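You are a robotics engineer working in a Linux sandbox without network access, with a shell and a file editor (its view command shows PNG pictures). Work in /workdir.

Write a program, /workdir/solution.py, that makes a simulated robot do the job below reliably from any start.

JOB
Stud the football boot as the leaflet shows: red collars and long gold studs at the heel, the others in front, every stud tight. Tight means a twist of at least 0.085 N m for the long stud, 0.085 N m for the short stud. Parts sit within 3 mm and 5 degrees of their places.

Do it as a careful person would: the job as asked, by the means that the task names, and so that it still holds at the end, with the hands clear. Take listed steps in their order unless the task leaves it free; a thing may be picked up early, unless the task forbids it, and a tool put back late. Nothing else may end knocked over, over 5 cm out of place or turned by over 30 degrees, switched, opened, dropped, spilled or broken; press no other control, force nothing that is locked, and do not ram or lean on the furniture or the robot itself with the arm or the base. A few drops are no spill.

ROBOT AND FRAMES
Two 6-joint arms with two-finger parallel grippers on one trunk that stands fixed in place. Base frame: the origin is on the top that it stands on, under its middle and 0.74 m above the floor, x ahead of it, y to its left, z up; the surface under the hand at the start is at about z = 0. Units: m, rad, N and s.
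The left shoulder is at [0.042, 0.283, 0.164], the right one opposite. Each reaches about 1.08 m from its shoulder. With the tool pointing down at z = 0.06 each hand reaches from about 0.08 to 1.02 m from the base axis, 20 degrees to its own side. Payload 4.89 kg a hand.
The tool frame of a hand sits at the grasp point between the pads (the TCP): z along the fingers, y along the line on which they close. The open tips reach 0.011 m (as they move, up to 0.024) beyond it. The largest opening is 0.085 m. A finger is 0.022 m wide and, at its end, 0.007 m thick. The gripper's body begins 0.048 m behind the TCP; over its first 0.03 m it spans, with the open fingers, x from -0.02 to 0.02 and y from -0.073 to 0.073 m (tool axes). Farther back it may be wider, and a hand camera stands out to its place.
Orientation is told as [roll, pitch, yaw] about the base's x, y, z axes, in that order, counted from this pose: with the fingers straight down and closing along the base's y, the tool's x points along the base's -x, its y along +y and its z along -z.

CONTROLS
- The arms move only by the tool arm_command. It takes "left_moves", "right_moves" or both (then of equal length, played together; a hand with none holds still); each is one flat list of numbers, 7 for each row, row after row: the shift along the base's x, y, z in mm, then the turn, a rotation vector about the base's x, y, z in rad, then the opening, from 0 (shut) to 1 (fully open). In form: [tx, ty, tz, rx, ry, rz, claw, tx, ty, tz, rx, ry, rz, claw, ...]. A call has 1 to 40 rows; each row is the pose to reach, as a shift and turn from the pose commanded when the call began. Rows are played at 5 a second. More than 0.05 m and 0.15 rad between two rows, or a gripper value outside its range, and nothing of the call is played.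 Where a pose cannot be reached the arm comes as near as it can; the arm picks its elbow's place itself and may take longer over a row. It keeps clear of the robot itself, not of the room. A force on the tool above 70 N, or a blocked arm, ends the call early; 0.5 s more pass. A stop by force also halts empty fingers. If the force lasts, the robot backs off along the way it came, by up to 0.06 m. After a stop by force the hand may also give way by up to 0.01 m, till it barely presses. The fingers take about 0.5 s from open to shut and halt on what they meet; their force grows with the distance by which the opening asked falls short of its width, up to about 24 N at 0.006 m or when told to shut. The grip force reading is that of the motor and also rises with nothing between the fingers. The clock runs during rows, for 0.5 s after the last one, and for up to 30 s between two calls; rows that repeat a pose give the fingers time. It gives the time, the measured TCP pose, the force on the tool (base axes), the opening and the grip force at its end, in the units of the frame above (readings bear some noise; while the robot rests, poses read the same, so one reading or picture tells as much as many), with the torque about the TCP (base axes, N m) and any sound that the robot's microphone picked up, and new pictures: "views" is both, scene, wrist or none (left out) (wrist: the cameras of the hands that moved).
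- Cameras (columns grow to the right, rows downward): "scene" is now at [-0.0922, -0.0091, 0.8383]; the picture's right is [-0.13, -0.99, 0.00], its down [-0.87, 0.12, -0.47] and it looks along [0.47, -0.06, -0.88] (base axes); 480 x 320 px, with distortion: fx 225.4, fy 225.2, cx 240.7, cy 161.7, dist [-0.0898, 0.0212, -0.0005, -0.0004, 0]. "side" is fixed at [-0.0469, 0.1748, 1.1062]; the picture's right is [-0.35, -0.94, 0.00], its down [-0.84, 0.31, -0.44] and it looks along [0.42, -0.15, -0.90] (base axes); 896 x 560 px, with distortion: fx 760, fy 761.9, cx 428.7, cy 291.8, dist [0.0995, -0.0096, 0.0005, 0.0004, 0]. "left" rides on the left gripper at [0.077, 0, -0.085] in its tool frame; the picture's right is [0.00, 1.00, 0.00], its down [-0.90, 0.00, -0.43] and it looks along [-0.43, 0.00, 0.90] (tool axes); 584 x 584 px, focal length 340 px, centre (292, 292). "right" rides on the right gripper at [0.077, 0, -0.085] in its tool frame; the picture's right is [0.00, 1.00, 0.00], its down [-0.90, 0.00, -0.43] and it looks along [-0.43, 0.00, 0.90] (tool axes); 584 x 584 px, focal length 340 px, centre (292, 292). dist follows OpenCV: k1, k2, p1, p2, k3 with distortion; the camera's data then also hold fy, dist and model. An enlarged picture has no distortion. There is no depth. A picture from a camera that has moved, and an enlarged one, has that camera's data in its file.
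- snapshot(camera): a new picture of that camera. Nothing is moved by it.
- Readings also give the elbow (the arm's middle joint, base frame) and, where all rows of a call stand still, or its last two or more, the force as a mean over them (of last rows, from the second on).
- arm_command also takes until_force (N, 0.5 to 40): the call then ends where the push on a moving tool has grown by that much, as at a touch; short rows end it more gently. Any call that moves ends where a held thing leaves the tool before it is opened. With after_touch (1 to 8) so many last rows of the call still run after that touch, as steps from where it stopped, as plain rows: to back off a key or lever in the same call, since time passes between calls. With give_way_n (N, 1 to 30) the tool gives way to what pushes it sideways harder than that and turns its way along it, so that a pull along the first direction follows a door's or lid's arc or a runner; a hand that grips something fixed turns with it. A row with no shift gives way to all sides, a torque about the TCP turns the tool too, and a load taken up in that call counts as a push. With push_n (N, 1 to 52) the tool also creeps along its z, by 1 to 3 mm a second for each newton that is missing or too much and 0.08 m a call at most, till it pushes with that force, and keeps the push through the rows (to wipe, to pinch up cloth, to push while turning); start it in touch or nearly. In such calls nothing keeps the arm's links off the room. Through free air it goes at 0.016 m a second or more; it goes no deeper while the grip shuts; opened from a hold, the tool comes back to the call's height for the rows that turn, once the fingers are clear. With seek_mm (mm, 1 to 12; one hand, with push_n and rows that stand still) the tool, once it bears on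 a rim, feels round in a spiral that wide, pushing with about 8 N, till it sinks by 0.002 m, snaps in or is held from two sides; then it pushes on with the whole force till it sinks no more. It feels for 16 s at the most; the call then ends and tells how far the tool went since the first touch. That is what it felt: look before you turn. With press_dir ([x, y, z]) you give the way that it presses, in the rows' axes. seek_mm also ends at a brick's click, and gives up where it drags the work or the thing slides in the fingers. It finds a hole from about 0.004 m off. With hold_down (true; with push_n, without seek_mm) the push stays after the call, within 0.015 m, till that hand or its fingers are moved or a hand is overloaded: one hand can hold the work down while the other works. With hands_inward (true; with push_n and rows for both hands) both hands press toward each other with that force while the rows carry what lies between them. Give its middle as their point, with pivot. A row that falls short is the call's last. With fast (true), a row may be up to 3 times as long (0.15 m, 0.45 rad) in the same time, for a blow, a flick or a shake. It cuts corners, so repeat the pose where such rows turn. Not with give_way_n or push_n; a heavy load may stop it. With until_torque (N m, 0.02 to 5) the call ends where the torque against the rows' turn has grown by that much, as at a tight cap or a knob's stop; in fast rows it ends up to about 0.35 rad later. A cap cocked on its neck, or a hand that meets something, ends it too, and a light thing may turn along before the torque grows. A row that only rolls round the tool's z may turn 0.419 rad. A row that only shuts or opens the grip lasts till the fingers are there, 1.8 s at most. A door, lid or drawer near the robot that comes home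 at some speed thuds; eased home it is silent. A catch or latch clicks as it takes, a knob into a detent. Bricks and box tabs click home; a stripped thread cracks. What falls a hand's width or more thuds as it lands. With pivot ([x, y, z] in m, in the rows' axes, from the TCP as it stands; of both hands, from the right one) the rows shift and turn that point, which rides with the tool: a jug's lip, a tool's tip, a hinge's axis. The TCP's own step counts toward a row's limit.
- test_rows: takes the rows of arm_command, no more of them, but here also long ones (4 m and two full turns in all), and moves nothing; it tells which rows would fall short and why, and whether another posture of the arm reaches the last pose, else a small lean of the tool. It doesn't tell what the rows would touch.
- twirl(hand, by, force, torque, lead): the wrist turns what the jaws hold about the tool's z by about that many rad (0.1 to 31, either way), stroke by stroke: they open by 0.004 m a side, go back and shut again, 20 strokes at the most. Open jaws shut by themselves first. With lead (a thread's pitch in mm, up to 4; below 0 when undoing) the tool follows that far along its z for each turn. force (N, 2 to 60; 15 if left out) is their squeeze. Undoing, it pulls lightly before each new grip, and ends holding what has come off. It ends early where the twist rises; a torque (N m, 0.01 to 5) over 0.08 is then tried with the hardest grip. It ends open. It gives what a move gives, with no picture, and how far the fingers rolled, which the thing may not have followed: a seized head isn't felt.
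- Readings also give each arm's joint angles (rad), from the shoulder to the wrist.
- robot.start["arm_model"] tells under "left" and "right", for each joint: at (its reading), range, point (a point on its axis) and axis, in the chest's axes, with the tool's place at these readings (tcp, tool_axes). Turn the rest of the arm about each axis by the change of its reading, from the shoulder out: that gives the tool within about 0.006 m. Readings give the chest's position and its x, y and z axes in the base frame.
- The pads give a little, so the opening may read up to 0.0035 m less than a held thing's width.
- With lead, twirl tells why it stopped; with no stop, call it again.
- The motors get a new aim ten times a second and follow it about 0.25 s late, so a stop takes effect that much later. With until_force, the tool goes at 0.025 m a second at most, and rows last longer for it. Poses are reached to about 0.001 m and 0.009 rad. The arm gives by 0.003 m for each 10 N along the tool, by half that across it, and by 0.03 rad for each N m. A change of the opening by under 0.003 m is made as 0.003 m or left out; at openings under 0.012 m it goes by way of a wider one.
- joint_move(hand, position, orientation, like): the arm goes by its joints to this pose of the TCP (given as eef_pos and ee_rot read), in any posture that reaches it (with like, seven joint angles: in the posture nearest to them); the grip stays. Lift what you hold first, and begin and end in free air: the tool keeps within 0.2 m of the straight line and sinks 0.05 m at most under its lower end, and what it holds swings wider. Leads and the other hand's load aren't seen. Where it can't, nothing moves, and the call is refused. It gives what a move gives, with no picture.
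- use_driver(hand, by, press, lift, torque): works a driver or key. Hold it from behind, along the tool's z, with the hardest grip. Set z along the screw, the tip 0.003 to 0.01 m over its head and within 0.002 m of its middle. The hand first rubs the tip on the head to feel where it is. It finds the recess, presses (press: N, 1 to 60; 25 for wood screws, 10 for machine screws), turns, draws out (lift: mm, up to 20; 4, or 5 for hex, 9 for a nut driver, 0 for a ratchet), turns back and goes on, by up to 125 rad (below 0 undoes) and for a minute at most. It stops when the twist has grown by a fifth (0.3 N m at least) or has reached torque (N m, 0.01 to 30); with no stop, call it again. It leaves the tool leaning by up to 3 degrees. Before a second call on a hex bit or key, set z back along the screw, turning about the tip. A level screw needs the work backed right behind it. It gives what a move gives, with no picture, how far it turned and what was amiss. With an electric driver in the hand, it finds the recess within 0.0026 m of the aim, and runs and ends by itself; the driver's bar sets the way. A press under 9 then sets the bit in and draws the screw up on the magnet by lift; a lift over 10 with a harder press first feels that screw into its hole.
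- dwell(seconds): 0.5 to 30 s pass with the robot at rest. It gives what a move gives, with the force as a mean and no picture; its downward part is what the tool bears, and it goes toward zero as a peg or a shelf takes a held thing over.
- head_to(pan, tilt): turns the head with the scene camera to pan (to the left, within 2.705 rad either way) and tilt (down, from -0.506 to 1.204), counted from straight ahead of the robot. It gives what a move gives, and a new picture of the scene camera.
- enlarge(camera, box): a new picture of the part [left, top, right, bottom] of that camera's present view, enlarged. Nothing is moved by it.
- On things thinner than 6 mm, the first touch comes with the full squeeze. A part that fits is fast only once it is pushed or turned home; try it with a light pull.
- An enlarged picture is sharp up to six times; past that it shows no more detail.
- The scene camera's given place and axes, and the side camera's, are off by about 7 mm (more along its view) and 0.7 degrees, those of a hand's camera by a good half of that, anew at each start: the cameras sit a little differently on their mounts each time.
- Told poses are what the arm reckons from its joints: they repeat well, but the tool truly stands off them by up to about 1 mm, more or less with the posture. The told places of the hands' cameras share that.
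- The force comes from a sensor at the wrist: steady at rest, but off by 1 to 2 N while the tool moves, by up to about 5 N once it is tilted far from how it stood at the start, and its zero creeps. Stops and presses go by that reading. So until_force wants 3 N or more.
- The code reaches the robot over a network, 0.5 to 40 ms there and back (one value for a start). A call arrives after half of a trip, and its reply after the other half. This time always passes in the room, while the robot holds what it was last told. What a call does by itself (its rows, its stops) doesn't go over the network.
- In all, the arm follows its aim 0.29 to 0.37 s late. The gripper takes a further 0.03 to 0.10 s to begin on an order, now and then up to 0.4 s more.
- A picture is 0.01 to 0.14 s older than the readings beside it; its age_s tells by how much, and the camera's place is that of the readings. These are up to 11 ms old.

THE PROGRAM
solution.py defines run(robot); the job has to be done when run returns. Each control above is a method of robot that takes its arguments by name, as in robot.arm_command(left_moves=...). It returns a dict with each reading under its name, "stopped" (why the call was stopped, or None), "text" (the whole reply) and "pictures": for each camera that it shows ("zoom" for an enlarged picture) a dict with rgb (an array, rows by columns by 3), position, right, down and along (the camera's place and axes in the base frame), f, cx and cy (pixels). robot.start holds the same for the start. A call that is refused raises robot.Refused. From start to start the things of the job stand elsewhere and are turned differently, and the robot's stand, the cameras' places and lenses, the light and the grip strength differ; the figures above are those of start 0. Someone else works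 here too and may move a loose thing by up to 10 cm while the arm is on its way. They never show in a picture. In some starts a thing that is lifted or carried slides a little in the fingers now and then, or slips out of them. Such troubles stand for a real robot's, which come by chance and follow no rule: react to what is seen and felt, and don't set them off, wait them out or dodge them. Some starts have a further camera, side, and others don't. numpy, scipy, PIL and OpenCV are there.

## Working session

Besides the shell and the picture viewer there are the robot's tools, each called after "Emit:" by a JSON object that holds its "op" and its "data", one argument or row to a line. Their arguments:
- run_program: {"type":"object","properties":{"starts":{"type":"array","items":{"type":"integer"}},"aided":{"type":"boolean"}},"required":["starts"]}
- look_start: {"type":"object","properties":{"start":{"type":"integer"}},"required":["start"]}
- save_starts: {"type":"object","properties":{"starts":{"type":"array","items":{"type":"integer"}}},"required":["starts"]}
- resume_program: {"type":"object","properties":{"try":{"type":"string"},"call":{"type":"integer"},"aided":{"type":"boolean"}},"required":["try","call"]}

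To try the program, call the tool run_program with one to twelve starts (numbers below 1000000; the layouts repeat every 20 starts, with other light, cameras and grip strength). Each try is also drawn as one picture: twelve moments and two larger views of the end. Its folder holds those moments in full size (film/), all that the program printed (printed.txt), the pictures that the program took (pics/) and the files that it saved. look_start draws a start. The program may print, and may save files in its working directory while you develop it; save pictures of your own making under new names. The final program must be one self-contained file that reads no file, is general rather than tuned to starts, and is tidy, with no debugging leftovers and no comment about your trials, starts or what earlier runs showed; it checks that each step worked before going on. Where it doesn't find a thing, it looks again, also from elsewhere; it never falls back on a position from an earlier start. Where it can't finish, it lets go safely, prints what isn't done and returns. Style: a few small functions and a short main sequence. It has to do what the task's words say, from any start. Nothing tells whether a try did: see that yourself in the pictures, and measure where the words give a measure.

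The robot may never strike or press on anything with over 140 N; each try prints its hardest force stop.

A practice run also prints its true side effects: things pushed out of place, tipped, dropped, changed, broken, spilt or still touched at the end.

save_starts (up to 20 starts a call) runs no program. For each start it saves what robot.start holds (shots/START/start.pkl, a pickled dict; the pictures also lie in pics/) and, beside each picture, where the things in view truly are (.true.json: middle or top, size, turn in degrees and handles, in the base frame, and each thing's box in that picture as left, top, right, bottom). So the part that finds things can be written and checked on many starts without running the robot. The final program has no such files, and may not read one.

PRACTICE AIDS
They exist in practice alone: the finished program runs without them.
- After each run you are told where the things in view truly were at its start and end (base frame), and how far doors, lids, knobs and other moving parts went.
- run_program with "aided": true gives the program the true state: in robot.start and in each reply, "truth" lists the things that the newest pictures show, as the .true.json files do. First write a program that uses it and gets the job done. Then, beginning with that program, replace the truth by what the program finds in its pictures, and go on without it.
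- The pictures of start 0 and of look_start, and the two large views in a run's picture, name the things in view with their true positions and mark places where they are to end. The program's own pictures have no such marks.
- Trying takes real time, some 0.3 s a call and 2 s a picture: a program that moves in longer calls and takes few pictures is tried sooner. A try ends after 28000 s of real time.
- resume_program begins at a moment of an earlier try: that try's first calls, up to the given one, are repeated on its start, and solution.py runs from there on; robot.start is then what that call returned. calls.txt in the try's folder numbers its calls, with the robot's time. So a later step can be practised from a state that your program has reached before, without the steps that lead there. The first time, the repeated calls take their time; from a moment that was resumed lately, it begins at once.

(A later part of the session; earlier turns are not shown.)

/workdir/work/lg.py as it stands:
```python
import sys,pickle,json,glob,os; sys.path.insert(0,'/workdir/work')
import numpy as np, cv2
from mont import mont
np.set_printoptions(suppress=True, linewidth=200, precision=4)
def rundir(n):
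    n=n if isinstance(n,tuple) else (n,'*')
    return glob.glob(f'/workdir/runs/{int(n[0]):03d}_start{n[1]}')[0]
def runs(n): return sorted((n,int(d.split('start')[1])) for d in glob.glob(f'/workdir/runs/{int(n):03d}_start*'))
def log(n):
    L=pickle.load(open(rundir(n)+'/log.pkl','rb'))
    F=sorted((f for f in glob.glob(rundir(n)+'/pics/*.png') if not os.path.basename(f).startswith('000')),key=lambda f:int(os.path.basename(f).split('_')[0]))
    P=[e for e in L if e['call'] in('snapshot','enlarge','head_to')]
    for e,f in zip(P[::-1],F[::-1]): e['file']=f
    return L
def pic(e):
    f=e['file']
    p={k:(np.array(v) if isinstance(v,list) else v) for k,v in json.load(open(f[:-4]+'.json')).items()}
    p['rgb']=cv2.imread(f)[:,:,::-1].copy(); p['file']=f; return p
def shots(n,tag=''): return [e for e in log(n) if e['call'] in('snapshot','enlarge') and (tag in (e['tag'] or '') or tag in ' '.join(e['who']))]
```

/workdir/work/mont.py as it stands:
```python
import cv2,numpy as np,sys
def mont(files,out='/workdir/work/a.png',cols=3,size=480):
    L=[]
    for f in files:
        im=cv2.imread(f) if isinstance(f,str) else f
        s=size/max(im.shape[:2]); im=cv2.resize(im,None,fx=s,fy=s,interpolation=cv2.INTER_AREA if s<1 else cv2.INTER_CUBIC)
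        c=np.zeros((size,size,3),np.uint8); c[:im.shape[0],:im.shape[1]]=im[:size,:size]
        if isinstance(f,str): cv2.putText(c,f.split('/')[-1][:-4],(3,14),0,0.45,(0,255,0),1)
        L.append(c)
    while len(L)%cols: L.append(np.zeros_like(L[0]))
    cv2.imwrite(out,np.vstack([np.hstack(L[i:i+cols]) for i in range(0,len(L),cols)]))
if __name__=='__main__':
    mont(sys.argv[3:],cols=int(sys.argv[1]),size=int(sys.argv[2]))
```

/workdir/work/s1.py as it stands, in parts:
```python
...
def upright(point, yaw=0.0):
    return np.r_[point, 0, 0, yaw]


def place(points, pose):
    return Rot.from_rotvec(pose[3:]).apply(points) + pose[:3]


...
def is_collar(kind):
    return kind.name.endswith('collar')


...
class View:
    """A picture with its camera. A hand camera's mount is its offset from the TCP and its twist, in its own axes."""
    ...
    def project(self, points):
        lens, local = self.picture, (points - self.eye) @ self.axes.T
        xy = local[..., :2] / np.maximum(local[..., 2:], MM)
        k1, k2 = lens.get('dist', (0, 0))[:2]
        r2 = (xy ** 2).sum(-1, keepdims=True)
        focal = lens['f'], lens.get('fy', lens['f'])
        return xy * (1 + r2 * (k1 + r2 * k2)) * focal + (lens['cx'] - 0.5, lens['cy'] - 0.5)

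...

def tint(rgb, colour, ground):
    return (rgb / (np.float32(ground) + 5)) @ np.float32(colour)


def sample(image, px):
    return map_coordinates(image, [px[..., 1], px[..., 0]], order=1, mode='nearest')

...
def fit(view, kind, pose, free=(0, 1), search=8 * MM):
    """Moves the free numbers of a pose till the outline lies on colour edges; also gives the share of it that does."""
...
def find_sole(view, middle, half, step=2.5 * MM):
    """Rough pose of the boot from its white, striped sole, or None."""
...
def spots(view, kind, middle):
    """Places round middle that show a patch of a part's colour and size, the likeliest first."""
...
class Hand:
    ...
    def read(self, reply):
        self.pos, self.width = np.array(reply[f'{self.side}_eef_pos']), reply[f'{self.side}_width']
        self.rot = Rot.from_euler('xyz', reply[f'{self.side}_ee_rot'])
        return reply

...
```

```bash
cd /workdir; cat work/dev2.py; ls runs | sed 's/_start.*//' | uniq -c | tr '\n' ' '; for d in runs/*; do [ -f $d/log.pkl ] && echo -n "${d#runs/} "; done; nproc; python3 - <<'E'
import sys; sys.path.insert(0,'work')
from lg import *
L=log((24,219))
for e in L[60:80]: print({k:(v if k not in('reply',) else '..') for k,v in e.items() if k not in ('args',)}.__repr__()[:420])
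E
```

```text
# ---- development harness ----
import pickle as _pickle, time as _time, inspect as _inspect, builtins as _b
np.set_printoptions(suppress=True, linewidth=200, precision=4)
_LOG = []
class _Spy:
    def __init__(s, robot):
        s._r, s.start, s.Refused, s.n, s.truth = robot, robot.start, robot.Refused, 0, []
    def __getattr__(s, name):
        def call(**kw):
            s.n += 1
            r = getattr(s._r, name)(**kw)
            fr = _inspect.stack(0)
            who = [f.function for f in fr[1:7]]
            h = next((f.frame.f_locals['self'] for f in fr[1:4] if isinstance(f.frame.f_locals.get('self'), Hand)), None)
            if r.get('pictures'): s.truth = r.get('truth', [])
            if 'right_torque' in r: s.last = r
            if name != 'test_rows':
              _LOG.append(dict(n=s.n, call=name, who=who, kw={k: v for k, v in kw.items() if not k.endswith('moves')}, tag=None,
                             side=getattr(h, 'side', None), pos=getattr(h, 'pos', None), rot=h.rot.as_rotvec() if hasattr(h, 'rot') else None,
                             mount=getattr(h, 'mount', None), reply={k: v for k, v in r.items() if k not in ('pictures',)}))
              if name == 'twirl': _b.print('   twirl', r['fingers rolled'], r['strokes'], r['stopped'], r['right_eef_pos'][2], r['right_ee_rot'][2])
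              elif r.get('stopped') and 'as much as was asked' not in r['stopped']: _b.print('   !! call', s.n, who[:4], r['stopped'][:200])
              snd = [l[:200] for l in r['text'].split('\n') if 'sound' in l or 'heard' in l or 'out of reach' in l or 'crack' in l or 'thud' in l]
              if snd: _b.print('   !! call', s.n, who[:4], snd)
            return r
        return call
_go = Hand.go
def go(h, pos, rot=None, **o):
    ok = _go(h, pos, rot, **o)
    if not ok: _b.print('   short', h.robot.n, _inspect.stack(0)[1].function, ((h.pos - pos) / MM).round(1), np.linalg.norm(h.turn_to(rot or h.rot)).round(3) if rot is not None else '')
    return ok
Hand.go = go
_fit = fit
def fit(view, kind, pose, *a, **k):
    p, s = _fit(view, kind, pose, *a, **k)
    f = _inspect.stack(0)
    if f[1].function != 'sight_sockets': _b.print('   fit', f[2].function, kind.name, round(s, 2), p[:3].round(4), ((p - pose)[:2] / MM).round(1))
    return p, s
_plan = plan_grip
def plan_grip(hand, kind, pose, neighbours, boot, favoured):
    y, l = _plan(hand, kind, pose, neighbours, boot, favoured)
    tcp, rot = grip_pose(pose[:3], y, l)
    _b.print('   grip', round(y, 2), round(l, 2), 'crowd', round(crowding(kind, pose[:3], y, neighbours), 4), 'room', round(min(beside_sole(boot, p) for p in tcp + rot.apply(BODY)), 3), [round(np.linalg.norm(p - pose[:3]) * 1000) for p in neighbours])
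    return y, l
_mount = mount
def mount(hand, kind, boot, k):
    _b.print(kind.name, k, 'call', hand.robot.n)
    return _mount(hand, kind, boot, k)
_run = run
def run(robot):
    t0 = _time.time()
    out = open('out.txt', 'w')
    import sys
    keep, sys.stdout = sys.stdout, out
    try:
        _run(_Spy(robot))
    except Exception:
        import traceback; traceback.print_exc(file=out); _b.print(traceback.format_exc()[-150:], file=keep)
    finally:
        sys.stdout = keep; out.close()
        _pickle.dump(_LOG, open('log.pkl', 'wb')); _b.print('real time', round(_time.time() - t0))
        _b.print(''.join(l for l in open('out.txt') if any(w in l for w in ('for socket', 'camera:', 'Not done')))[:700])
      1 002       1 003       1 004       1 005       1 006       1 007       1 008       1 009       1 010       1 011       1 012       1 013       3 014      12 015       1 016       6 017      12 018       1 019       1 020       1 021      12 022       8 023       5 024      12 025       8 026 011_start1 015_start0 015_start10 015_start11 015_start14 015_start16 015_start19 015_start2 015_start3 015_start4 015_start5 015_start6 015_start9 017_start21 017_start27 017_start28 017_start32 017_start33 017_start37 018_start24 018_start25 018_start39 018_start41 018_start47 018_start48 018_start52 018_start53 018_start55 018_start57 018_start58 018_start63 022_start200 022_start201 022_start202 022_start203 022_start204 022_start205 022_start206 022_start207 022_start208 022_start212 022_start215 022_start219 023_start200 023_start213 023_start215 023_start217 023_start218 023_start219 023_start25 023_start39 024_start200 024_start204 024_start207 024_start219 024_start25 2
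{'n': 62, 'call': 'arm_command', 'who': ['shift', 'pick', 'pick', 'mount', 'mount', 'mount'], 'kw': {}, 'tag': None, 'side': 'left', 'pos': array([0.2651, 0.225 , 0.0335]), 'rot': array([-0.002,  0.003,  0.002]), 'mount': array([ 0.0003, -0.0294, -0.1068, -0.0061,  0.0021,  0.0029]), 'reply': '..'}
{'n': 63, 'call': 'arm_command', 'who': ['shift', 'go', 'go', 'rise', 'pick', 'pick'], 'kw': {}, 'tag': None, 'side': 'left', 'pos': array([0.2653, 0.2251, 0.0536]), 'rot': array([-0.002,  0.003,  0.002]), 'mount': array([ 0.0003, -0.0294, -0.1068, -0.0061,  0.0021,  0.0029]), 'reply': '..'}
{'n': 64, 'call': 'arm_command', 'who': ['shift', 'go', 'go', 'lower', 'set_collar', 'mount'], 'kw': {}, 'tag': None, 'side': 'left', 'pos': array([0.2647, 0.2252, 0.2599]), 'rot': array([-0.002,  0.003,  0.002]), 'mount': array([ 0.0003, -0.0294, -0.1068, -0.0061,  0.0021,  0.0029]), 'reply': '..'}
{'n': 66, 'call': 'arm_command', 'who': ['shift', 'go', 'go', 'lower', 'set_collar', 'mount'], 'kw': {}, 'tag': None, 'side': 'left', 'pos': array([ 0.2472, -0.0753,  0.2594]), 'rot': array([-0.002,  0.003,  0.002]), 'mount': array([ 0.0003, -0.0294, -0.1068, -0.0061,  0.0021,  0.0029]), 'reply': '..'}
{'n': 67, 'call': 'enlarge', 'who': ['zoom', 'sight', 'lower', 'set_collar', 'mount', 'mount'], 'kw': {'camera': 'left', 'box': [243, 247, 341, 345]}, 'tag': None, 'side': 'left', 'pos': array([ 0.2482, -0.1756,  0.2452]), 'rot': array([-0.003,  0.003,  0.002]), 'mount': array([ 0.0003, -0.0294, -0.1068, -0.0061,  0.0021,  0.0029]), 'reply': '..', 'file': '/workdir/runs/024_start219/pics/084_zoom.png'}
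{'n': 68, 'call': 'arm_command', 'who': ['shift', 'go', 'go', 'lower', 'set_collar', 'mount'], 'kw': {}, 'tag': None, 'side': 'left', 'pos': array([ 0.2482, -0.1756,  0.2452]), 'rot': array([-0.003,  0.003,  0.002]), 'mount': array([ 0.0003, -0.0294, -0.1068, -0.0061,  0.0021,  0.0029]), 'reply': '..'}
{'n': 69, 'call': 'arm_command', 'who': ['shift', 'lower', 'set_collar', 'mount', 'mount', 'mount'], 'kw': {'until_force': 3}, 'tag': None, 'side': 'left', 'pos': array([ 0.2475, -0.1749,  0.2056]), 'rot': array([0.005, 0.002, 0.002]), 'mount': array([ 0.0003, -0.0294, -0.1068, -0.0061,  0.0021,  0.0029]), 'reply': '..'}
{'n': 70, 'call': 'arm_command', 'who': ['shift', 'set_collar', 'mount', 'mount', 'mount', 'run'], 'kw': {'push_n': 6, 'press_dir': [0, 0, -1]}, 'tag': None, 'side': 'left', 'pos': array([ 0.2472, -0.1748,  0.1945]), 'rot': array([0.005, 0.002, 0.002]), 'mount': array([ 0.0003, -0.0294, -0.1068, -0.0061,  0.0021,  0.0029]), 'reply': '..'}
{'n': 71, 'call': 'arm_command', 'who': ['shift', 'set_collar', 'mount', 'mount', 'mount', 'run'], 'kw': {'push_n': 6, 'press_dir': [0, 0, -1], 'seek_mm': 4}, 'tag': None, 'side': 'left', 'pos': array([ 0.2472, -0.1749,  0.1944]), 'rot': array([0.004, 0.   , 0.002]), 'mount': array([ 0.0003, -0.0294, -0.1068, -0.0061,  0.0021,  0.0029]), 'reply': '..'}
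{'n': 72, 'call': 'arm_command', 'who': ['shift', 'go', 'go', 'rise', 'mount', 'mount'], 'kw': {}, 'tag': None, 'side': 'left', 'pos': array([ 0.2472, -0.1753,  0.1943]), 'rot': array([0.   , 0.   , 0.009]), 'mount': array([ 0.0003, -0.0294, -0.1068, -0.0061,  0.0021,  0.0029]), 'reply': '..'}
{'n': 73, 'call': 'arm_command', 'who': ['shift', 'go', 'go', 'lower', 'set_collar', 'mount'], 'kw': {}, 'tag': None, 'side': 'left', 'pos': array([ 0.2468, -0.1745,  0.2582]), 'rot': array([ 0.001, -0.   , -0.009]), 'mount': array([ 0.0003, -0.0294, -0.1068, -0.0061,  0.0021,  0.0029]), 'reply': '..'}
{'n': 75, 'call': 'arm_command', 'who': ['shift', 'go', 'go', 'lower', 'set_collar', 'mount'], 'kw': {}, 'tag': None, 'side': 'left', 'pos': array([ 0.2475, -0.0754,  0.2596]), 'rot': array([ 0.002, -0.   , -0.009]), 'mount': array([ 0.0003, -0.0294, -0.1068, -0.0061,  0.0021,  0.0029]), 'reply': '..'}
{'n': 76, 'call': 'enlarge', 'who': ['zoom', 'sight', 'lower', 'set_collar', 'mount', 'mount'], 'kw': {'camera': 'left', 'box': [243, 249, 341, 347]}, 'tag': None, 'side': 'left', 'pos': array([ 0.248 , -0.1786,  0.2441]), 'rot': array([-0.003 , -0.0006,  0.405 ]), 'mount': array([ 0.0003, -0.0294, -0.1068, -0.0061,  0.0021,  0.0029]), 'reply': '..', 'file': '/workdir/runs/024_start219/pics/094_zoom.png'}
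{'n': 77, 'call': 'arm_command', 'who': ['shift', 'go', 'go', 'lower', 'set_collar', 'mount'], 'kw': {}, 'tag': None, 'side': 'left', 'pos': array([ 0.248 , -0.1786,  0.2441]), 'rot': array([-0.003 , -0.0006,  0.405 ]), 'mount': array([ 0.0003, -0.0294, -0.1068, -0.0061,  0.0021,  0.0029]), 'reply': '..'}
{'n': 78, 'call': 'arm_command', 'who': ['shift', 'lower', 'set_collar', 'mount', 'mount', 'mount'], 'kw': {'until_force': 3}, 'tag': None, 'side': 'left', 'pos': array([ 0.2486, -0.1778,  0.2061]), 'rot': array([ 0.0057, -0.003 ,  0.395 ]), 'mount': array([ 0.0003, -0.0294, -0.1068, -0.0061,  0.0021,  0.0029]), 'reply': '..'}
{'n': 79, 'call': 'arm_command', 'who': ['shift', 'set_collar', 'mount', 'mount', 'mount', 'run'], 'kw': {'push_n': 6, 'press_dir': [0, 0, -1]}, 'tag': None, 'side': 'left', 'pos': array([ 0.2484, -0.1776,  0.1944]), 'rot': array([ 0.0057, -0.003 ,  0.395 ]), 'mount': array([ 0.0003, -0.0294, -0.1068, -0.0061,  0.0021,  0.0029]), 'reply': '..'}
{'n': 80, 'call': 'arm_command', 'who': ['shift', 'set_collar', 'mount', 'mount', 'mount', 'run'], 'kw': {'push_n': 6, 'press_dir': [0, 0, -1], 'seek_mm': 4}, 'tag': None, 'side': 'left', 'pos': array([ 0.2484, -0.1784,  0.1942]), 'rot': array([ 0.0061, -0.0049,  0.396 ]), 'mount': array([ 0.0003, -0.0294, -0.1068, -0.0061,  0.0021,  0.0029]), 'reply': '..'}
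{'n': 81, 'call': 'arm_command', 'who': ['shift', 'go', 'go', 'rise', 'mount', 'mount'], 'kw': {}, 'tag': None, 'side': 'left', 'pos': array([ 0.2516, -0.1809,  0.1944]), 'rot': array([ 0.0055, -0.002 ,  0.384 ]), 'mount': array([ 0.0003, -0.0294, -0.1068, -0.0061,  0.0021,  0.0029]), 'reply': '..'}
{'n': 82, 'call': 'arm_command', 'who': ['shift', 'go', 'go', 'put_back', 'put_back', 'mount'], 'kw': {}, 'tag': None, 'side': 'left', 'pos': array([ 0.2507, -0.1812,  0.2577]), 'rot': array([0.003 , 0.0006, 0.384 ]), 'mount': array([ 0.0003, -0.0294, -0.1068, -0.0061,  0.0021,  0.0029]), 'reply': '..'}
{'n': 83, 'call': 'arm_command', 'who': ['shift', 'go', 'go', 'put_back', 'put_back', 'mount'], 'kw': {'until_force': 10}, 'tag': None, 'side': 'left', 'pos': array([0.2649, 0.2245, 0.2595]), 'rot': array([0.002, 0.   , 0.   ]), 'mount': array([ 0.0003, -0.0294, -0.1068, -0.0061,  0.0021,  0.0029]), 'reply': '..'}
```

```bash
cd /workdir; cat > work/g1.py <<'E'
import sys,glob,os,json,pickle; sys.path.insert(0,'/workdir/work')
import numpy as np, cv2
def load(f):
    p={k:(np.array(v) if isinstance(v,list) else v) for k,v in json.load(open(f[:-4]+'.json')).items()}
    p['rgb']=cv2.imread(f)[:,:,::-1].copy(); return p
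def cases():
    out=[]
    order=['RED_COLLAR']*2+['LONG_STUD']*2+['YELLOW_COLLAR']*4+['SHORT_STUD']*4
    for d in sorted(glob.glob('/workdir/runs/02[56]_start*')):
        P=[f for f in sorted(glob.glob(d+'/pics/*.png')) if int(os.path.basename(f)[:3])>60]
        groups=[]
        for f in P:
            if 'zoom' not in f: groups.append([f])
            else: groups[-1].append(f)
        i=0
        for g in groups:
            kind=order[i]; n=6 if 'COLLAR' in kind else 5
            full=len(g)==n
            if len(g)>n: print('odd',d,len(g),g[0]); full=True; g=g[:1]+g[-(n-1):]
            roles=['spots','far','near','down','target','seated']
            for r,f in zip(roles,g): out.append((f,kind,r,full))
            i+=full
        assert i==12,(d,i)
    return out
def centre(view,z):
    p=view.picture
    d=view.axes[2]+view.axes[0]*(292-p['cx'])/p['f']+view.axes[1]*(292-p['cy'])/p['f']
    return view.eye+d*(z-view.eye[2])/d[2]
def evaluate(S,f,kind,role,edit=None):
    p=load(f)
    if edit: p['rgb']=edit(p['rgb'])
    v=S.View(p); k=getattr(S,kind)
    if role in('far','near','down'):
        z=k.levels[0]; pt=centre(v,z+(0 if role=='down' else .006)); pt[2]=z
        if S.is_collar(k): return S.fit(v,k,S.upright(pt))
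        return max((S.fit(v,k,S.upright(pt,y),(0,1,5)) for y in(0,.35,.7)),key=lambda r:r[1])
    pt=centre(v,S.SOLE_Z)
    if role=='target': k={'LONG_STUD':S.RED_COLLAR,'SHORT_STUD':S.YELLOW_COLLAR}.get(kind,S.SOCKET)
    return S.fit(v,k,S.upright(pt))
if __name__=='__main__':
    import importlib
    S=importlib.import_module(sys.argv[1])
    C=[c for c in cases() if c[2]!='spots']
    R={c:evaluate(S,*c[:3]) for c in C}
    pickle.dump(R,open(f'/workdir/work/g_{sys.argv[1]}.pkl','wb'))
    for kind in('RED_COLLAR','YELLOW_COLLAR','LONG_STUD','SHORT_STUD'):
        for role in('far','near','down','target','seated'):
            L=sorted((R[c][1],c[0][19:].replace('/pics',''),c[3]) for c in C if c[1]==kind and c[2]==role)
            if L: print(kind,role,len(L),'med %.2f'%np.median([l[0] for l in L]),[(round(float(s),2),f[4:-9]+('' if ok else '*')) for s,f,ok in L[:6]])
E
time python3 work/g1.py s1
```

```text
odd /workdir/runs/025_start310 6 /workdir/runs/025_start310/pics/310_right.png
odd /workdir/runs/025_start310 6 /workdir/runs/025_start310/pics/345_right.png
odd /workdir/runs/026_start318 6 /workdir/runs/026_start318/pics/389_right.png
odd /workdir/runs/026_start319 6 /workdir/runs/026_start319/pics/329_right.png
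RED_COLLAR far 45 med 0.90 [(0.53, '318/065'), (0.54, '307/066'), (0.54, '312/097'), (0.6, '304/099'), (0.61, '304/066'), (0.61, '307/096')]
RED_COLLAR near 45 med 0.58 [(0.0, '311/101*'), (0.0, '313/101*'), (0.36, '308/100'), (0.38, '304/104'), (0.38, '318/071'), (0.39, '301/075')]
RED_COLLAR down 43 med 0.44 [(0.14, '319/108*'), (0.15, '303/076*'), (0.15, '309/076*'), (0.32, '315/107'), (0.33, '304/108'), (0.33, '308/104')]
RED_COLLAR target 40 med 0.94 [(0.44, '315/084'), (0.47, '308/112'), (0.49, '306/085'), (0.49, '306/113'), (0.49, '315/115'), (0.5, '308/083')]
RED_COLLAR seated 40 med 0.56 [(0.35, '308/090'), (0.36, '306/091'), (0.36, '306/120'), (0.36, '315/093'), (0.38, '315/122'), (0.39, '308/119')]
YELLOW_COLLAR far 84 med 0.89 [(0.43, '304/204'), (0.43, '305/228'), (0.43, '312/202'), (0.46, '312/228'), (0.5, '310/204'), (0.5, '312/254')]
YELLOW_COLLAR near 84 med 0.53 [(0.0, '308/233*'), (0.32, '308/204'), (0.35, '307/284'), (0.35, '308/241'), (0.35, '308/269'), (0.36, '306/258')]
YELLOW_COLLAR down 82 med 0.46 [(0.07, '318/237*'), (0.12, '301/212*'), (0.31, '306/262'), (0.32, '315/212'), (0.32, '315/273'), (0.33, '308/208')]
YELLOW_COLLAR target 80 med 0.92 [(0.46, '308/216'), (0.46, '315/306'), (0.47, '306/269'), (0.47, '315/219'), (0.47, '315/245'), (0.49, '306/217')]
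YELLOW_COLLAR seated 80 med 0.51 [(0.33, '306/275'), (0.33, '308/224'), (0.33, '308/287'), (0.33, '315/286'), (0.35, '306/249'), (0.35, '308/312')]
LONG_STUD far 40 med 0.82 [(0.49, '307/165'), (0.51, '301/131'), (0.53, '318/127'), (0.61, '313/175'), (0.61, '318/163'), (0.64, '307/129')]
LONG_STUD near 40 med 0.56 [(0.39, '307/134'), (0.39, '307/169'), (0.39, '318/132'), (0.39, '318/167'), (0.43, '313/179'), (0.44, '310/136')]
LONG_STUD down 40 med 0.53 [(0.32, '307/138'), (0.32, '313/148'), (0.32, '318/136'), (0.35, '307/173'), (0.35, '310/175'), (0.36, '313/183')]
LONG_STUD target 40 med 0.42 [(0.32, '303/159'), (0.32, '307/146'), (0.32, '307/181'), (0.33, '318/144'), (0.33, '318/179'), (0.35, '303/194')]
SHORT_STUD far 80 med 1.00 [(0.4, '303/388'), (0.4, '304/411'), (0.42, '303/420'), (0.42, '304/346'), (0.44, '303/356'), (0.54, '304/378')]
SHORT_STUD near 80 med 0.67 [(0.33, '307/315'), (0.33, '307/348'), (0.33, '307/413'), (0.33, '318/328'), (0.33, '318/362'), (0.33, '318/427')]
SHORT_STUD down 80 med 0.56 [(0.33, '307/352'), (0.33, '307/385'), (0.33, '307/417'), (0.33, '318/366'), (0.33, '318/399'), (0.35, '318/431')]
SHORT_STUD target 80 med 0.42 [(0.29, '318/340'), (0.31, '307/392'), (0.32, '304/328'), (0.32, '304/394'), (0.32, '318/373'), (0.32, '318/406')]
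real	1m46.213s
user	1m37.770s
sys	0m5.059s
```

```bash
cd /workdir; cat > work/g2.py <<'E'
import sys,glob,os,json,pickle; sys.path.insert(0,'/workdir/work')
import numpy as np, s1 as S
from g1 import load
from scipy.optimize import least_squares
from scipy.spatial.transform import Rotation as Rot
out={}
for d in sorted(glob.glob('/workdir/runs/02[56]_start*')):
  for side in('left','right'):
    P=[load(f) for f in sorted(glob.glob(d+f'/pics/*_{side}.png')) if 5<int(os.path.basename(f)[:3])<=60]
    p0=load(sorted(glob.glob(d+f'/pics/00[12]_{side}.png'))[0])
    # told offset in camera axes (tool axes constant)
    A=np.array([[0,1,0],[-0.903,0,-0.429],[-0.429,0,0.903]]); m0=A@np.array([0.077,0,-0.085])
    sight=[];boot=None
    for p in P:
        tcp=p['position']-m0@S.View(p).axes
        v=S.View(p,tcp,np.r_[m0,0,0,0])
        if boot is None: boot=S.find_sole(v,tcp,0.25)
        for k,s in enumerate(S.place(S.SOCKETS,boot)):
            if np.all(abs(v.project(s)-(292,210))<(260,180)):
                pose,sup=S.fit(v,S.SOCKET,S.upright(s),search=.01)
                if sup>.4: sight.append((v,k,v.project(pose[:3]+.003*S.UP)))
    def misses(x):
        so=S.place(S.SOCKETS,S.upright([x[6],x[7],S.SOLE_Z+.003],x[8]))
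        return np.concatenate([S.View(v.picture,v.tcp,x[:6]).project(so[k])-px for v,k,px in sight])
    b=least_squares(misses,np.r_[m0,0,0,0,boot[[0,1,5]]],loss='soft_l1',f_scale=.3,x_scale=.001)
    out[d,side]=(m0,b.x[:6]); print(d[-3:],side,len(P),len(sight),np.percentile(abs(b.fun),80).round(2),end=' | ')
pickle.dump(out,open('/workdir/work/mounts.pkl','wb'))
E
python3 work/g2.py; python3 - <<'E'
s=open('/workdir/work/g1.py').read()
s=s.replace("    v=S.View(p); k=getattr(S,kind)\n","    k=getattr(S,kind); v=view(S,p,f,kind)\n")
s=s.replace("def evaluate(","""M=pickle.load(open('/workdir/work/mounts.pkl','rb'))
def view(S,p,f,kind):
    m0,m=M[f.split('/pics')[0],'left' if 'COLLAR' in kind else 'right']
    return S.View(p,p['position']-m0@S.View(p).axes,m)
def evaluate(""")
s=s.replace("print('odd',d,len(g),g[0]); ","")
open('/workdir/work/g1.py','w').write(s)
E
echo; python3 work/g1.py s1
```

```text
300 left 6 25 1.32 | 300 right 6 26 0.44 | 301 left 6 25 0.54 | 301 right 6 26 0.24 | 302 left 6 26 0.27 | 302 right 6 26 1.08 | 303 left 6 27 1.02 | 303 right 6 27 0.34 | 304 left 6 26 0.6 | 304 right 6 26 0.32 | 305 left 6 26 1.21 | 305 right 6 26 0.54 | 306 left 6 20 1.52 | 306 right 6 25 0.54 | 307 left 6 23 0.48 | 307 right 6 26 1.16 | 308 left 6 27 1.17 | 308 right 6 26 0.48 | 309 left 6 26 1.22 | 309 right 6 26 0.52 | 310 left 6 26 0.66 | 310 right 6 26 1.02 | 311 left 6 27 1.39 | 311 right 6 27 0.85 | 312 left 6 25 0.22 | 312 right 6 25 0.17 | 313 left 6 26 1.09 | 313 right 6 25 1.09 | 314 left 6 24 1.07 | 314 right 6 26 0.48 | 315 left 6 26 1.36 | 315 right 6 27 0.31 | 316 left 6 25 0.9 | 316 right 6 27 0.77 | 317 left 6 26 1.11 | 317 right 6 26 0.89 | 318 left 6 25 0.44 | 318 right 6 26 1.01 | 319 left 6 25 1.06 | 319 right 6 25 0.59 | 
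RED_COLLAR far 45 med 0.93 [(0.72, '300/066'), (0.72, '305/066'), (0.82, '303/066*'), (0.83, '311/105'), (0.83, '312/066'), (0.85, '316/065')]
RED_COLLAR near 45 med 0.99 [(0.0, '311/101*'), (0.0, '313/101*'), (0.93, '306/072'), (0.96, '304/075'), (0.97, '300/101'), (0.97, '310/101')]
RED_COLLAR down 43 med 0.96 [(0.12, '319/108*'), (0.14, '303/076*'), (0.15, '309/076*'), (0.76, '300/105'), (0.83, '300/076'), (0.86, '306/105')]
RED_COLLAR target 40 med 0.97 [(0.85, '304/088'), (0.94, '311/123'), (0.94, '314/084'), (0.94, '317/115'), (0.96, '303/098'), (0.96, '303/127')]
RED_COLLAR seated 40 med 0.97 [(0.92, '304/095'), (0.96, '300/092'), (0.96, '301/123'), (0.96, '305/092'), (0.96, '306/120'), (0.96, '307/091')]
YELLOW_COLLAR far 84 med 0.94 [(0.39, '305/228'), (0.4, '315/255*'), (0.43, '315/229'), (0.51, '315/264'), (0.6, '315/203'), (0.69, '305/254')]
YELLOW_COLLAR near 84 med 0.99 [(0.0, '308/233*'), (0.47, '315/259*'), (0.68, '315/295'), (0.72, '305/232'), (0.75, '315/269'), (0.82, '315/233')]
YELLOW_COLLAR down 82 med 0.97 [(0.1, '318/237*'), (0.11, '301/212*'), (0.71, '306/210'), (0.81, '300/294'), (0.88, '305/269'), (0.89, '300/267')]
YELLOW_COLLAR target 80 med 0.96 [(0.83, '305/276'), (0.93, '302/298'), (0.93, '304/246'), (0.93, '306/217'), (0.93, '311/231'), (0.94, '300/220')]
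YELLOW_COLLAR seated 80 med 0.96 [(0.79, '305/282'), (0.93, '304/252'), (0.94, '305/224'), (0.94, '309/266'), (0.94, '311/237'), (0.94, '312/276')]
LONG_STUD far 40 med 0.94 [(0.67, '313/175'), (0.67, '319/185'), (0.69, '308/127'), (0.75, '305/164'), (0.75, '309/180'), (0.78, '304/131')]
LONG_STUD near 40 med 0.97 [(0.9, '311/144'), (0.94, '314/132'), (0.96, '300/136'), (0.96, '310/136'), (0.97, '300/171'), (0.97, '303/147')]
LONG_STUD down 40 med 0.91 [(0.78, '311/183'), (0.83, '306/137'), (0.85, '302/138'), (0.85, '307/173'), (0.85, '316/139'), (0.86, '305/137')]
LONG_STUD target 40 med 0.97 [(0.79, '311/156'), (0.94, '303/194'), (0.94, '305/180'), (0.94, '309/161'), (0.94, '313/156'), (0.96, '300/183')]
SHORT_STUD far 80 med 1.00 [(1.0, '300/317'), (1.0, '300/350'), (1.0, '300/382'), (1.0, '300/415'), (1.0, '301/326'), (1.0, '301/360')]
SHORT_STUD near 80 med 1.00 [(0.94, '306/379'), (0.99, '316/350'), (1.0, '300/321'), (1.0, '300/354'), (1.0, '300/387'), (1.0, '300/419')]
SHORT_STUD down 80 med 0.85 [(0.78, '300/358'), (0.78, '300/423'), (0.78, '301/334'), (0.78, '301/368'), (0.78, '303/364'), (0.78, '303/396')]
SHORT_STUD target 80 med 0.96 [(0.79, '311/340'), (0.92, '310/397'), (0.93, '313/434'), (0.93, '318/406'), (0.94, '300/365'), (0.94, '300/398')]
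```

```bash
cd /workdir; a=runs/025_start305/pics; b=runs/026_start315/pics; python3 work/mont.py 5 300 $a/{227_left,228_zoom,232_zoom,254_zoom,282_zoom}.png $b/{228_left,229_zoom,233_zoom,295_zoom,264_zoom}.png runs/025_start300/pics/{065_left,066_zoom}.png $a/{065_left,066_zoom}.png runs/026_start313/pics/175_zoom.png
```

```text
(no output)
```

View /workdir/work/a.png

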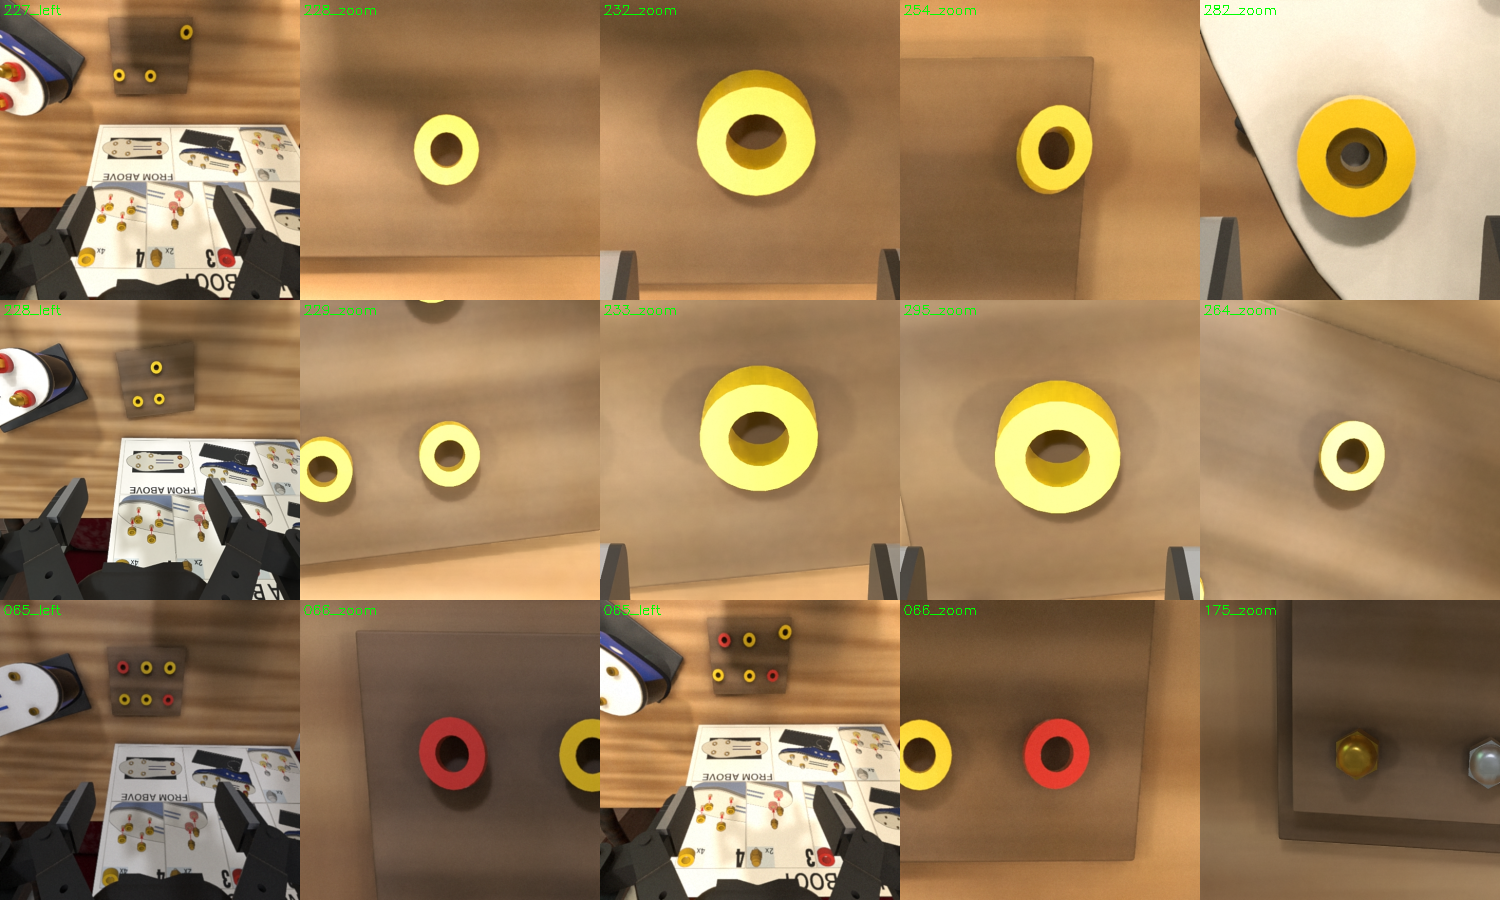

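```bash
cd /workdir; cat > work/g3.py <<'E'
import sys,glob,os; sys.path.insert(0,'/workdir/work')
import numpy as np, cv2
from g1 import cases
import collections
D=collections.defaultdict(list)
for f,kind,role,ok in cases():
    if role=='spots': continue
    im=cv2.imread(f)[:,:,::-1]
    b=im[...,1]>250
    if b.sum()>1500: D[kind,role].append((int(np.percentile(im[...,2][b],5)),int(np.percentile(im[...,2][b],50)),int(np.percentile(im[...,2][b],95)),int(b.sum()),f[27:30]+'/'+os.path.basename(f)[:3]))
for k,v in D.items(): print(k,len(v),sorted(v)[:3],'...',sorted(v)[-3:])
print('calibration views')
v=[]
for f in sorted(glob.glob('/workdir/runs/02[256]_start*/pics/0[1-5]*_[lr]*.png')):
    im=cv2.imread(f)[:,:,::-1]; b=im[...,1]>250
    if b.sum()>1500: v.append((int(np.percentile(im[...,2][b],5)),int(np.percentile(im[...,2][b],50)),int(b.sum()),f[18:30]+'/'+os.path.basename(f)[:3]))
print(len(v),sorted(v)[:8])
E
python3 work/g3.py
```

```text
('LONG_STUD', 'target') 6 [(110, 232, 238, 39327, 'pic/180'), (239, 246, 255, 21381, 'pic/183'), (243, 254, 255, 36518, 'pic/183')] ... [(244, 251, 255, 3778, 'pic/166'), (245, 252, 255, 1542, 'pic/149'), (249, 252, 255, 9859, 'pic/182')]
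('SHORT_STUD', 'target') 9 [(222, 233, 255, 56221, 'pic/332'), (224, 231, 237, 18097, 'pic/398'), (226, 234, 242, 22765, 'pic/365')] ... [(244, 251, 255, 34542, 'pic/429'), (244, 253, 255, 145425, 'pic/358'), (249, 255, 255, 47947, 'pic/335')]
('SHORT_STUD', 'down') 8 [(225, 253, 255, 2722, 'pic/423'), (226, 254, 255, 2224, 'pic/432'), (229, 248, 255, 1965, 'pic/358')] ... [(243, 255, 255, 1980, 'pic/420'), (248, 255, 255, 1713, 'pic/368'), (253, 255, 255, 2311, 'pic/395')]
('RED_COLLAR', 'target') 5 [(225, 229, 234, 6897, 'pic/113'), (241, 244, 249, 16886, 'pic/084'), (243, 245, 247, 5449, 'pic/115')] ... [(243, 245, 247, 5449, 'pic/115'), (244, 246, 254, 118145, 'pic/084'), (244, 250, 255, 111467, 'pic/113')]
('YELLOW_COLLAR', 'far') 13 [(70, 87, 95, 11776, 'pic/257'), (82, 88, 95, 3512, 'pic/204'), (85, 89, 95, 5656, 'pic/282')] ... [(138, 156, 166, 15361, 'pic/229'), (173, 184, 189, 9658, 'pic/255'), (178, 191, 198, 9570, 'pic/264')]
('YELLOW_COLLAR', 'near') 8 [(70, 76, 81, 30115, 'pic/260'), (71, 77, 83, 23358, 'pic/286'), (81, 85, 91, 4201, 'pic/207')] ... [(115, 136, 158, 27030, 'pic/233'), (143, 152, 155, 30303, 'pic/295'), (158, 173, 190, 27348, 'pic/259')]
('YELLOW_COLLAR', 'target') 11 [(229, 236, 242, 24263, 'pic/244'), (239, 243, 247, 50681, 'pic/219'), (240, 246, 254, 97315, 'pic/247')] ... [(244, 248, 251, 20584, 'pic/306'), (248, 252, 255, 5139, 'pic/260'), (254, 255, 255, 2074, 'pic/242')]
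('YELLOW_COLLAR', 'seated') 10 [(226, 229, 232, 6686, 'pic/282'), (239, 241, 244, 12058, 'pic/270'), (242, 245, 249, 2005, 'pic/226')] ... [(244, 250, 255, 14284, 'pic/278'), (247, 250, 254, 2006, 'pic/318'), (253, 255, 255, 2228, 'pic/302')]
('SHORT_STUD', 'near') 4 [(232, 255, 255, 1722, 'pic/358'), (233, 253, 255, 1580, 'pic/354'), (233, 254, 255, 2191, 'pic/321')] ... [(233, 253, 255, 1580, 'pic/354'), (233, 254, 255, 2191, 'pic/321'), (252, 255, 255, 1778, 'pic/324')]
('SHORT_STUD', 'far') 1 [(236, 250, 255, 1660, 'pic/350')] ... [(236, 250, 255, 1660, 'pic/350')]
('RED_COLLAR', 'seated') 6 [(239, 242, 246, 20256, 'pic/122'), (241, 246, 253, 27756, 'pic/093'), (242, 248, 254, 104026, 'pic/137')] ... [(242, 250, 255, 1597, 'pic/091'), (253, 255, 255, 6314, 'pic/131'), (253, 255, 255, 12628, 'pic/092')]
('RED_COLLAR', 'far') 3 [(81, 84, 95, 5358, 'pic/065'), (82, 87, 94, 6891, 'pic/096'), (148, 154, 159, 7094, 'pic/098')] ... [(81, 84, 95, 5358, 'pic/065'), (82, 87, 94, 6891, 'pic/096'), (148, 154, 159, 7094, 'pic/098')]
calibration views
133 [(213, 245, 21012, 'start212/pic/019'), (223, 247, 55358, 'start305/pic/027'), (226, 234, 17570, 'start305/pic/055'), (226, 247, 42010, 'start305/pic/016'), (227, 232, 7589, 'start318/pic/022'), (227, 235, 9764, 'start305/pic/059'), (227, 236, 8429, 'start212/pic/012'), (228, 234, 5330, 'start305/pic/044')]
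```

```bash
cd /workdir; python3 - <<'E'
s=open('work/s1.py').read()
old='''def tint(rgb, colour, ground):
    return (rgb / (np.float32(ground) + 5)) @ np.float32(colour)
'''
new='''def tint(rgb, colour, ground):
    """How much of a colour each pixel shows against its ground."""
    ground = np.float32(ground) + 5
    burnt = (rgb > 250) & (ground < 200) & (False, True, False)     # overexposed yellow has more green than it reads
    return (rgb * np.where(burnt, 1.4, 1) / ground) @ colour
'''
assert old in s
open('work/s2.py','w').write(s.replace(old,new))
E
awk 'length>120' work/s2.py
cat > work/g4.py <<'E'
import sys,pickle; sys.path.insert(0,'/workdir/work')
import numpy as np
a,b=[pickle.load(open(f'/workdir/work/g_{n}.pkl','rb')) for n in('s1','s2')]
for c in a:
    d=np.linalg.norm(a[c][0][:2]-b[c][0][:2])*1000
    if d>0.05 or abs(a[c][1]-b[c][1])>0.03: print(c[0][23:26],c[0].split('/')[-3][-3:],c[0][-12:-9],c[1],c[2],'%.2f -> %.2f  moved %.2f mm'%(a[c][1],b[c][1],d))
E
python3 work/g1.py s2 | grep YELLOW; python3 work/g4.py
```

```text
YELLOW_COLLAR far 84 med 0.94 [(0.69, '305/254'), (0.69, '312/202'), (0.71, '302/256'), (0.74, '305/286'), (0.76, '305/201'), (0.85, '304/283')]
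YELLOW_COLLAR near 84 med 0.99 [(0.0, '308/233*'), (0.93, '305/265'), (0.94, '315/207'), (0.97, '306/231'), (0.97, '306/258'), (0.97, '308/204')]
YELLOW_COLLAR down 82 med 0.97 [(0.1, '318/237*'), (0.11, '301/212*'), (0.71, '306/210'), (0.81, '300/294'), (0.88, '305/269'), (0.89, '300/267')]
YELLOW_COLLAR target 80 med 0.96 [(0.83, '305/276'), (0.93, '302/298'), (0.93, '304/246'), (0.93, '306/217'), (0.93, '311/231'), (0.94, '300/220')]
YELLOW_COLLAR seated 80 med 0.96 [(0.79, '305/282'), (0.93, '304/252'), (0.94, '305/224'), (0.94, '309/266'), (0.94, '311/237'), (0.94, '312/276')]
305 305 228 YELLOW_COLLAR far 0.39 -> 1.00  moved 0.41 mm
305 305 232 YELLOW_COLLAR near 0.72 -> 1.00  moved 0.05 mm
310 310 204 YELLOW_COLLAR far 1.00 -> 0.99  moved 0.06 mm
310 310 282 YELLOW_COLLAR far 0.97 -> 0.93  moved 0.12 mm
314 314 226 YELLOW_COLLAR far 0.97 -> 0.85  moved 0.23 mm
315 315 203 YELLOW_COLLAR far 0.60 -> 0.93  moved 0.31 mm
315 315 207 YELLOW_COLLAR near 1.00 -> 0.94  moved 0.05 mm
315 315 229 YELLOW_COLLAR far 0.43 -> 0.94  moved 0.05 mm
315 315 233 YELLOW_COLLAR near 0.82 -> 1.00  moved 0.02 mm
315 315 255 YELLOW_COLLAR far 0.40 -> 1.00  moved 0.41 mm
315 315 259 YELLOW_COLLAR near 0.47 -> 1.00  moved 0.02 mm
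315 315 264 YELLOW_COLLAR far 0.51 -> 0.94  moved 0.41 mm
315 315 269 YELLOW_COLLAR near 0.75 -> 1.00  moved 0.01 mm
315 315 291 YELLOW_COLLAR far 0.69 -> 0.93  moved 0.14 mm
315 315 295 YELLOW_COLLAR near 0.68 -> 1.00  moved 0.04 mm
316 316 203 YELLOW_COLLAR far 0.89 -> 0.96  moved 0.08 mm
316 316 231 YELLOW_COLLAR far 0.89 -> 0.92  moved 0.10 mm
317 317 204 YELLOW_COLLAR far 0.83 -> 0.94  moved 0.04 mm
317 317 231 YELLOW_COLLAR far 0.81 -> 0.92  moved 0.15 mm
317 317 257 YELLOW_COLLAR far 0.89 -> 0.90  moved 0.23 mm
```

```bash
cd /workdir; cat > work/g5.py <<'E'
import sys,pickle,collections; sys.path.insert(0,'/workdir/work')
import numpy as np, s1, s2
from g1 import *
def gain(g):
    g=np.array(g,float)
    def f(rgb):
        x=rgb*g
        x=x+0.5*np.maximum(x.max(-1,keepdims=True)-255,0)
        return np.clip(x,0,255).astype(np.uint8)
    return f
edits={'same':None,'x1.3':gain(1.3),'x0.6':gain(.6),'warm':gain((1.12,1,.85)),'cold':gain((.88,1,1.15))}
C=cases()
if sys.argv[1]=='spots':
  for name,ed in edits.items():
    for S in(s1,s2):
        miss=collections.Counter(); n=0
        for f,kind,role,ok in C:
            if role!='spots': continue
            p=load(f)
            if ed: p['rgb']=ed(p['rgb'])
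            v=view(S,p,f,kind); k=getattr(S,kind)
            pts=list(S.spots(v,k,v.tcp-(0.04,0,0)))
            # the part that was picked
            i=C.index((f,kind,role,ok)); z=C[i+1][0]; pz=load(z); t=centre(view(S,pz,z,kind),k.levels[0]+.006)
            n+=1
            if not any(np.linalg.norm((q-t)[:2])<.012 for q in pts): miss[kind]+=1
        print(name,S.__name__,n,dict(miss),flush=True)
else:
  for name,ed in list(edits.items())[1:]:
    bad=collections.Counter(); n=0
    for c in [c for c in C if c[3] and c[2]!='spots'][::3]:
        n+=1; s=evaluate(s2,*c[:3],ed)[1]
        if s<=.5: bad[c[1],c[2]]+=1
    print(name,n,dict(bad),flush=True)
E
(python3 work/g5.py spots > work/g5a.txt 2>&1 &) ; python3 work/g5.py fits; sleep 100; cat work/g5a.txt
```

```text
x1.3 360 {('YELLOW_COLLAR', 'near'): 1}
x0.6 360 {}
warm 360 {}
cold 360 {}
same s1 249 {}
same s2 249 {}
x1.3 s1 249 {'SHORT_STUD': 1}
x1.3 s2 249 {'SHORT_STUD': 1}
x0.6 s1 249 {}
x0.6 s2 249 {}
warm s1 249 {}
warm s2 249 {}
cold s1 249 {}
cold s2 249 {}
```

```bash
cd /workdir; cp work/s2.py solution.py; diff work/s1.py solution.py; python3 -m pyflakes solution.py 2>/dev/null; python3 -c "import solution"
```

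```text
134c134,137
<     return (rgb / (np.float32(ground) + 5)) @ np.float32(colour)
---
>     """How much of a colour each pixel shows against its ground."""
>     ground = np.float32(ground) + 5
>     burnt = (rgb > 250) & (ground < 200) & (False, True, False)     # overexposed yellow has more green than it reads
>     return (rgb * np.where(burnt, 1.4, 1) / ground) @ colour
```

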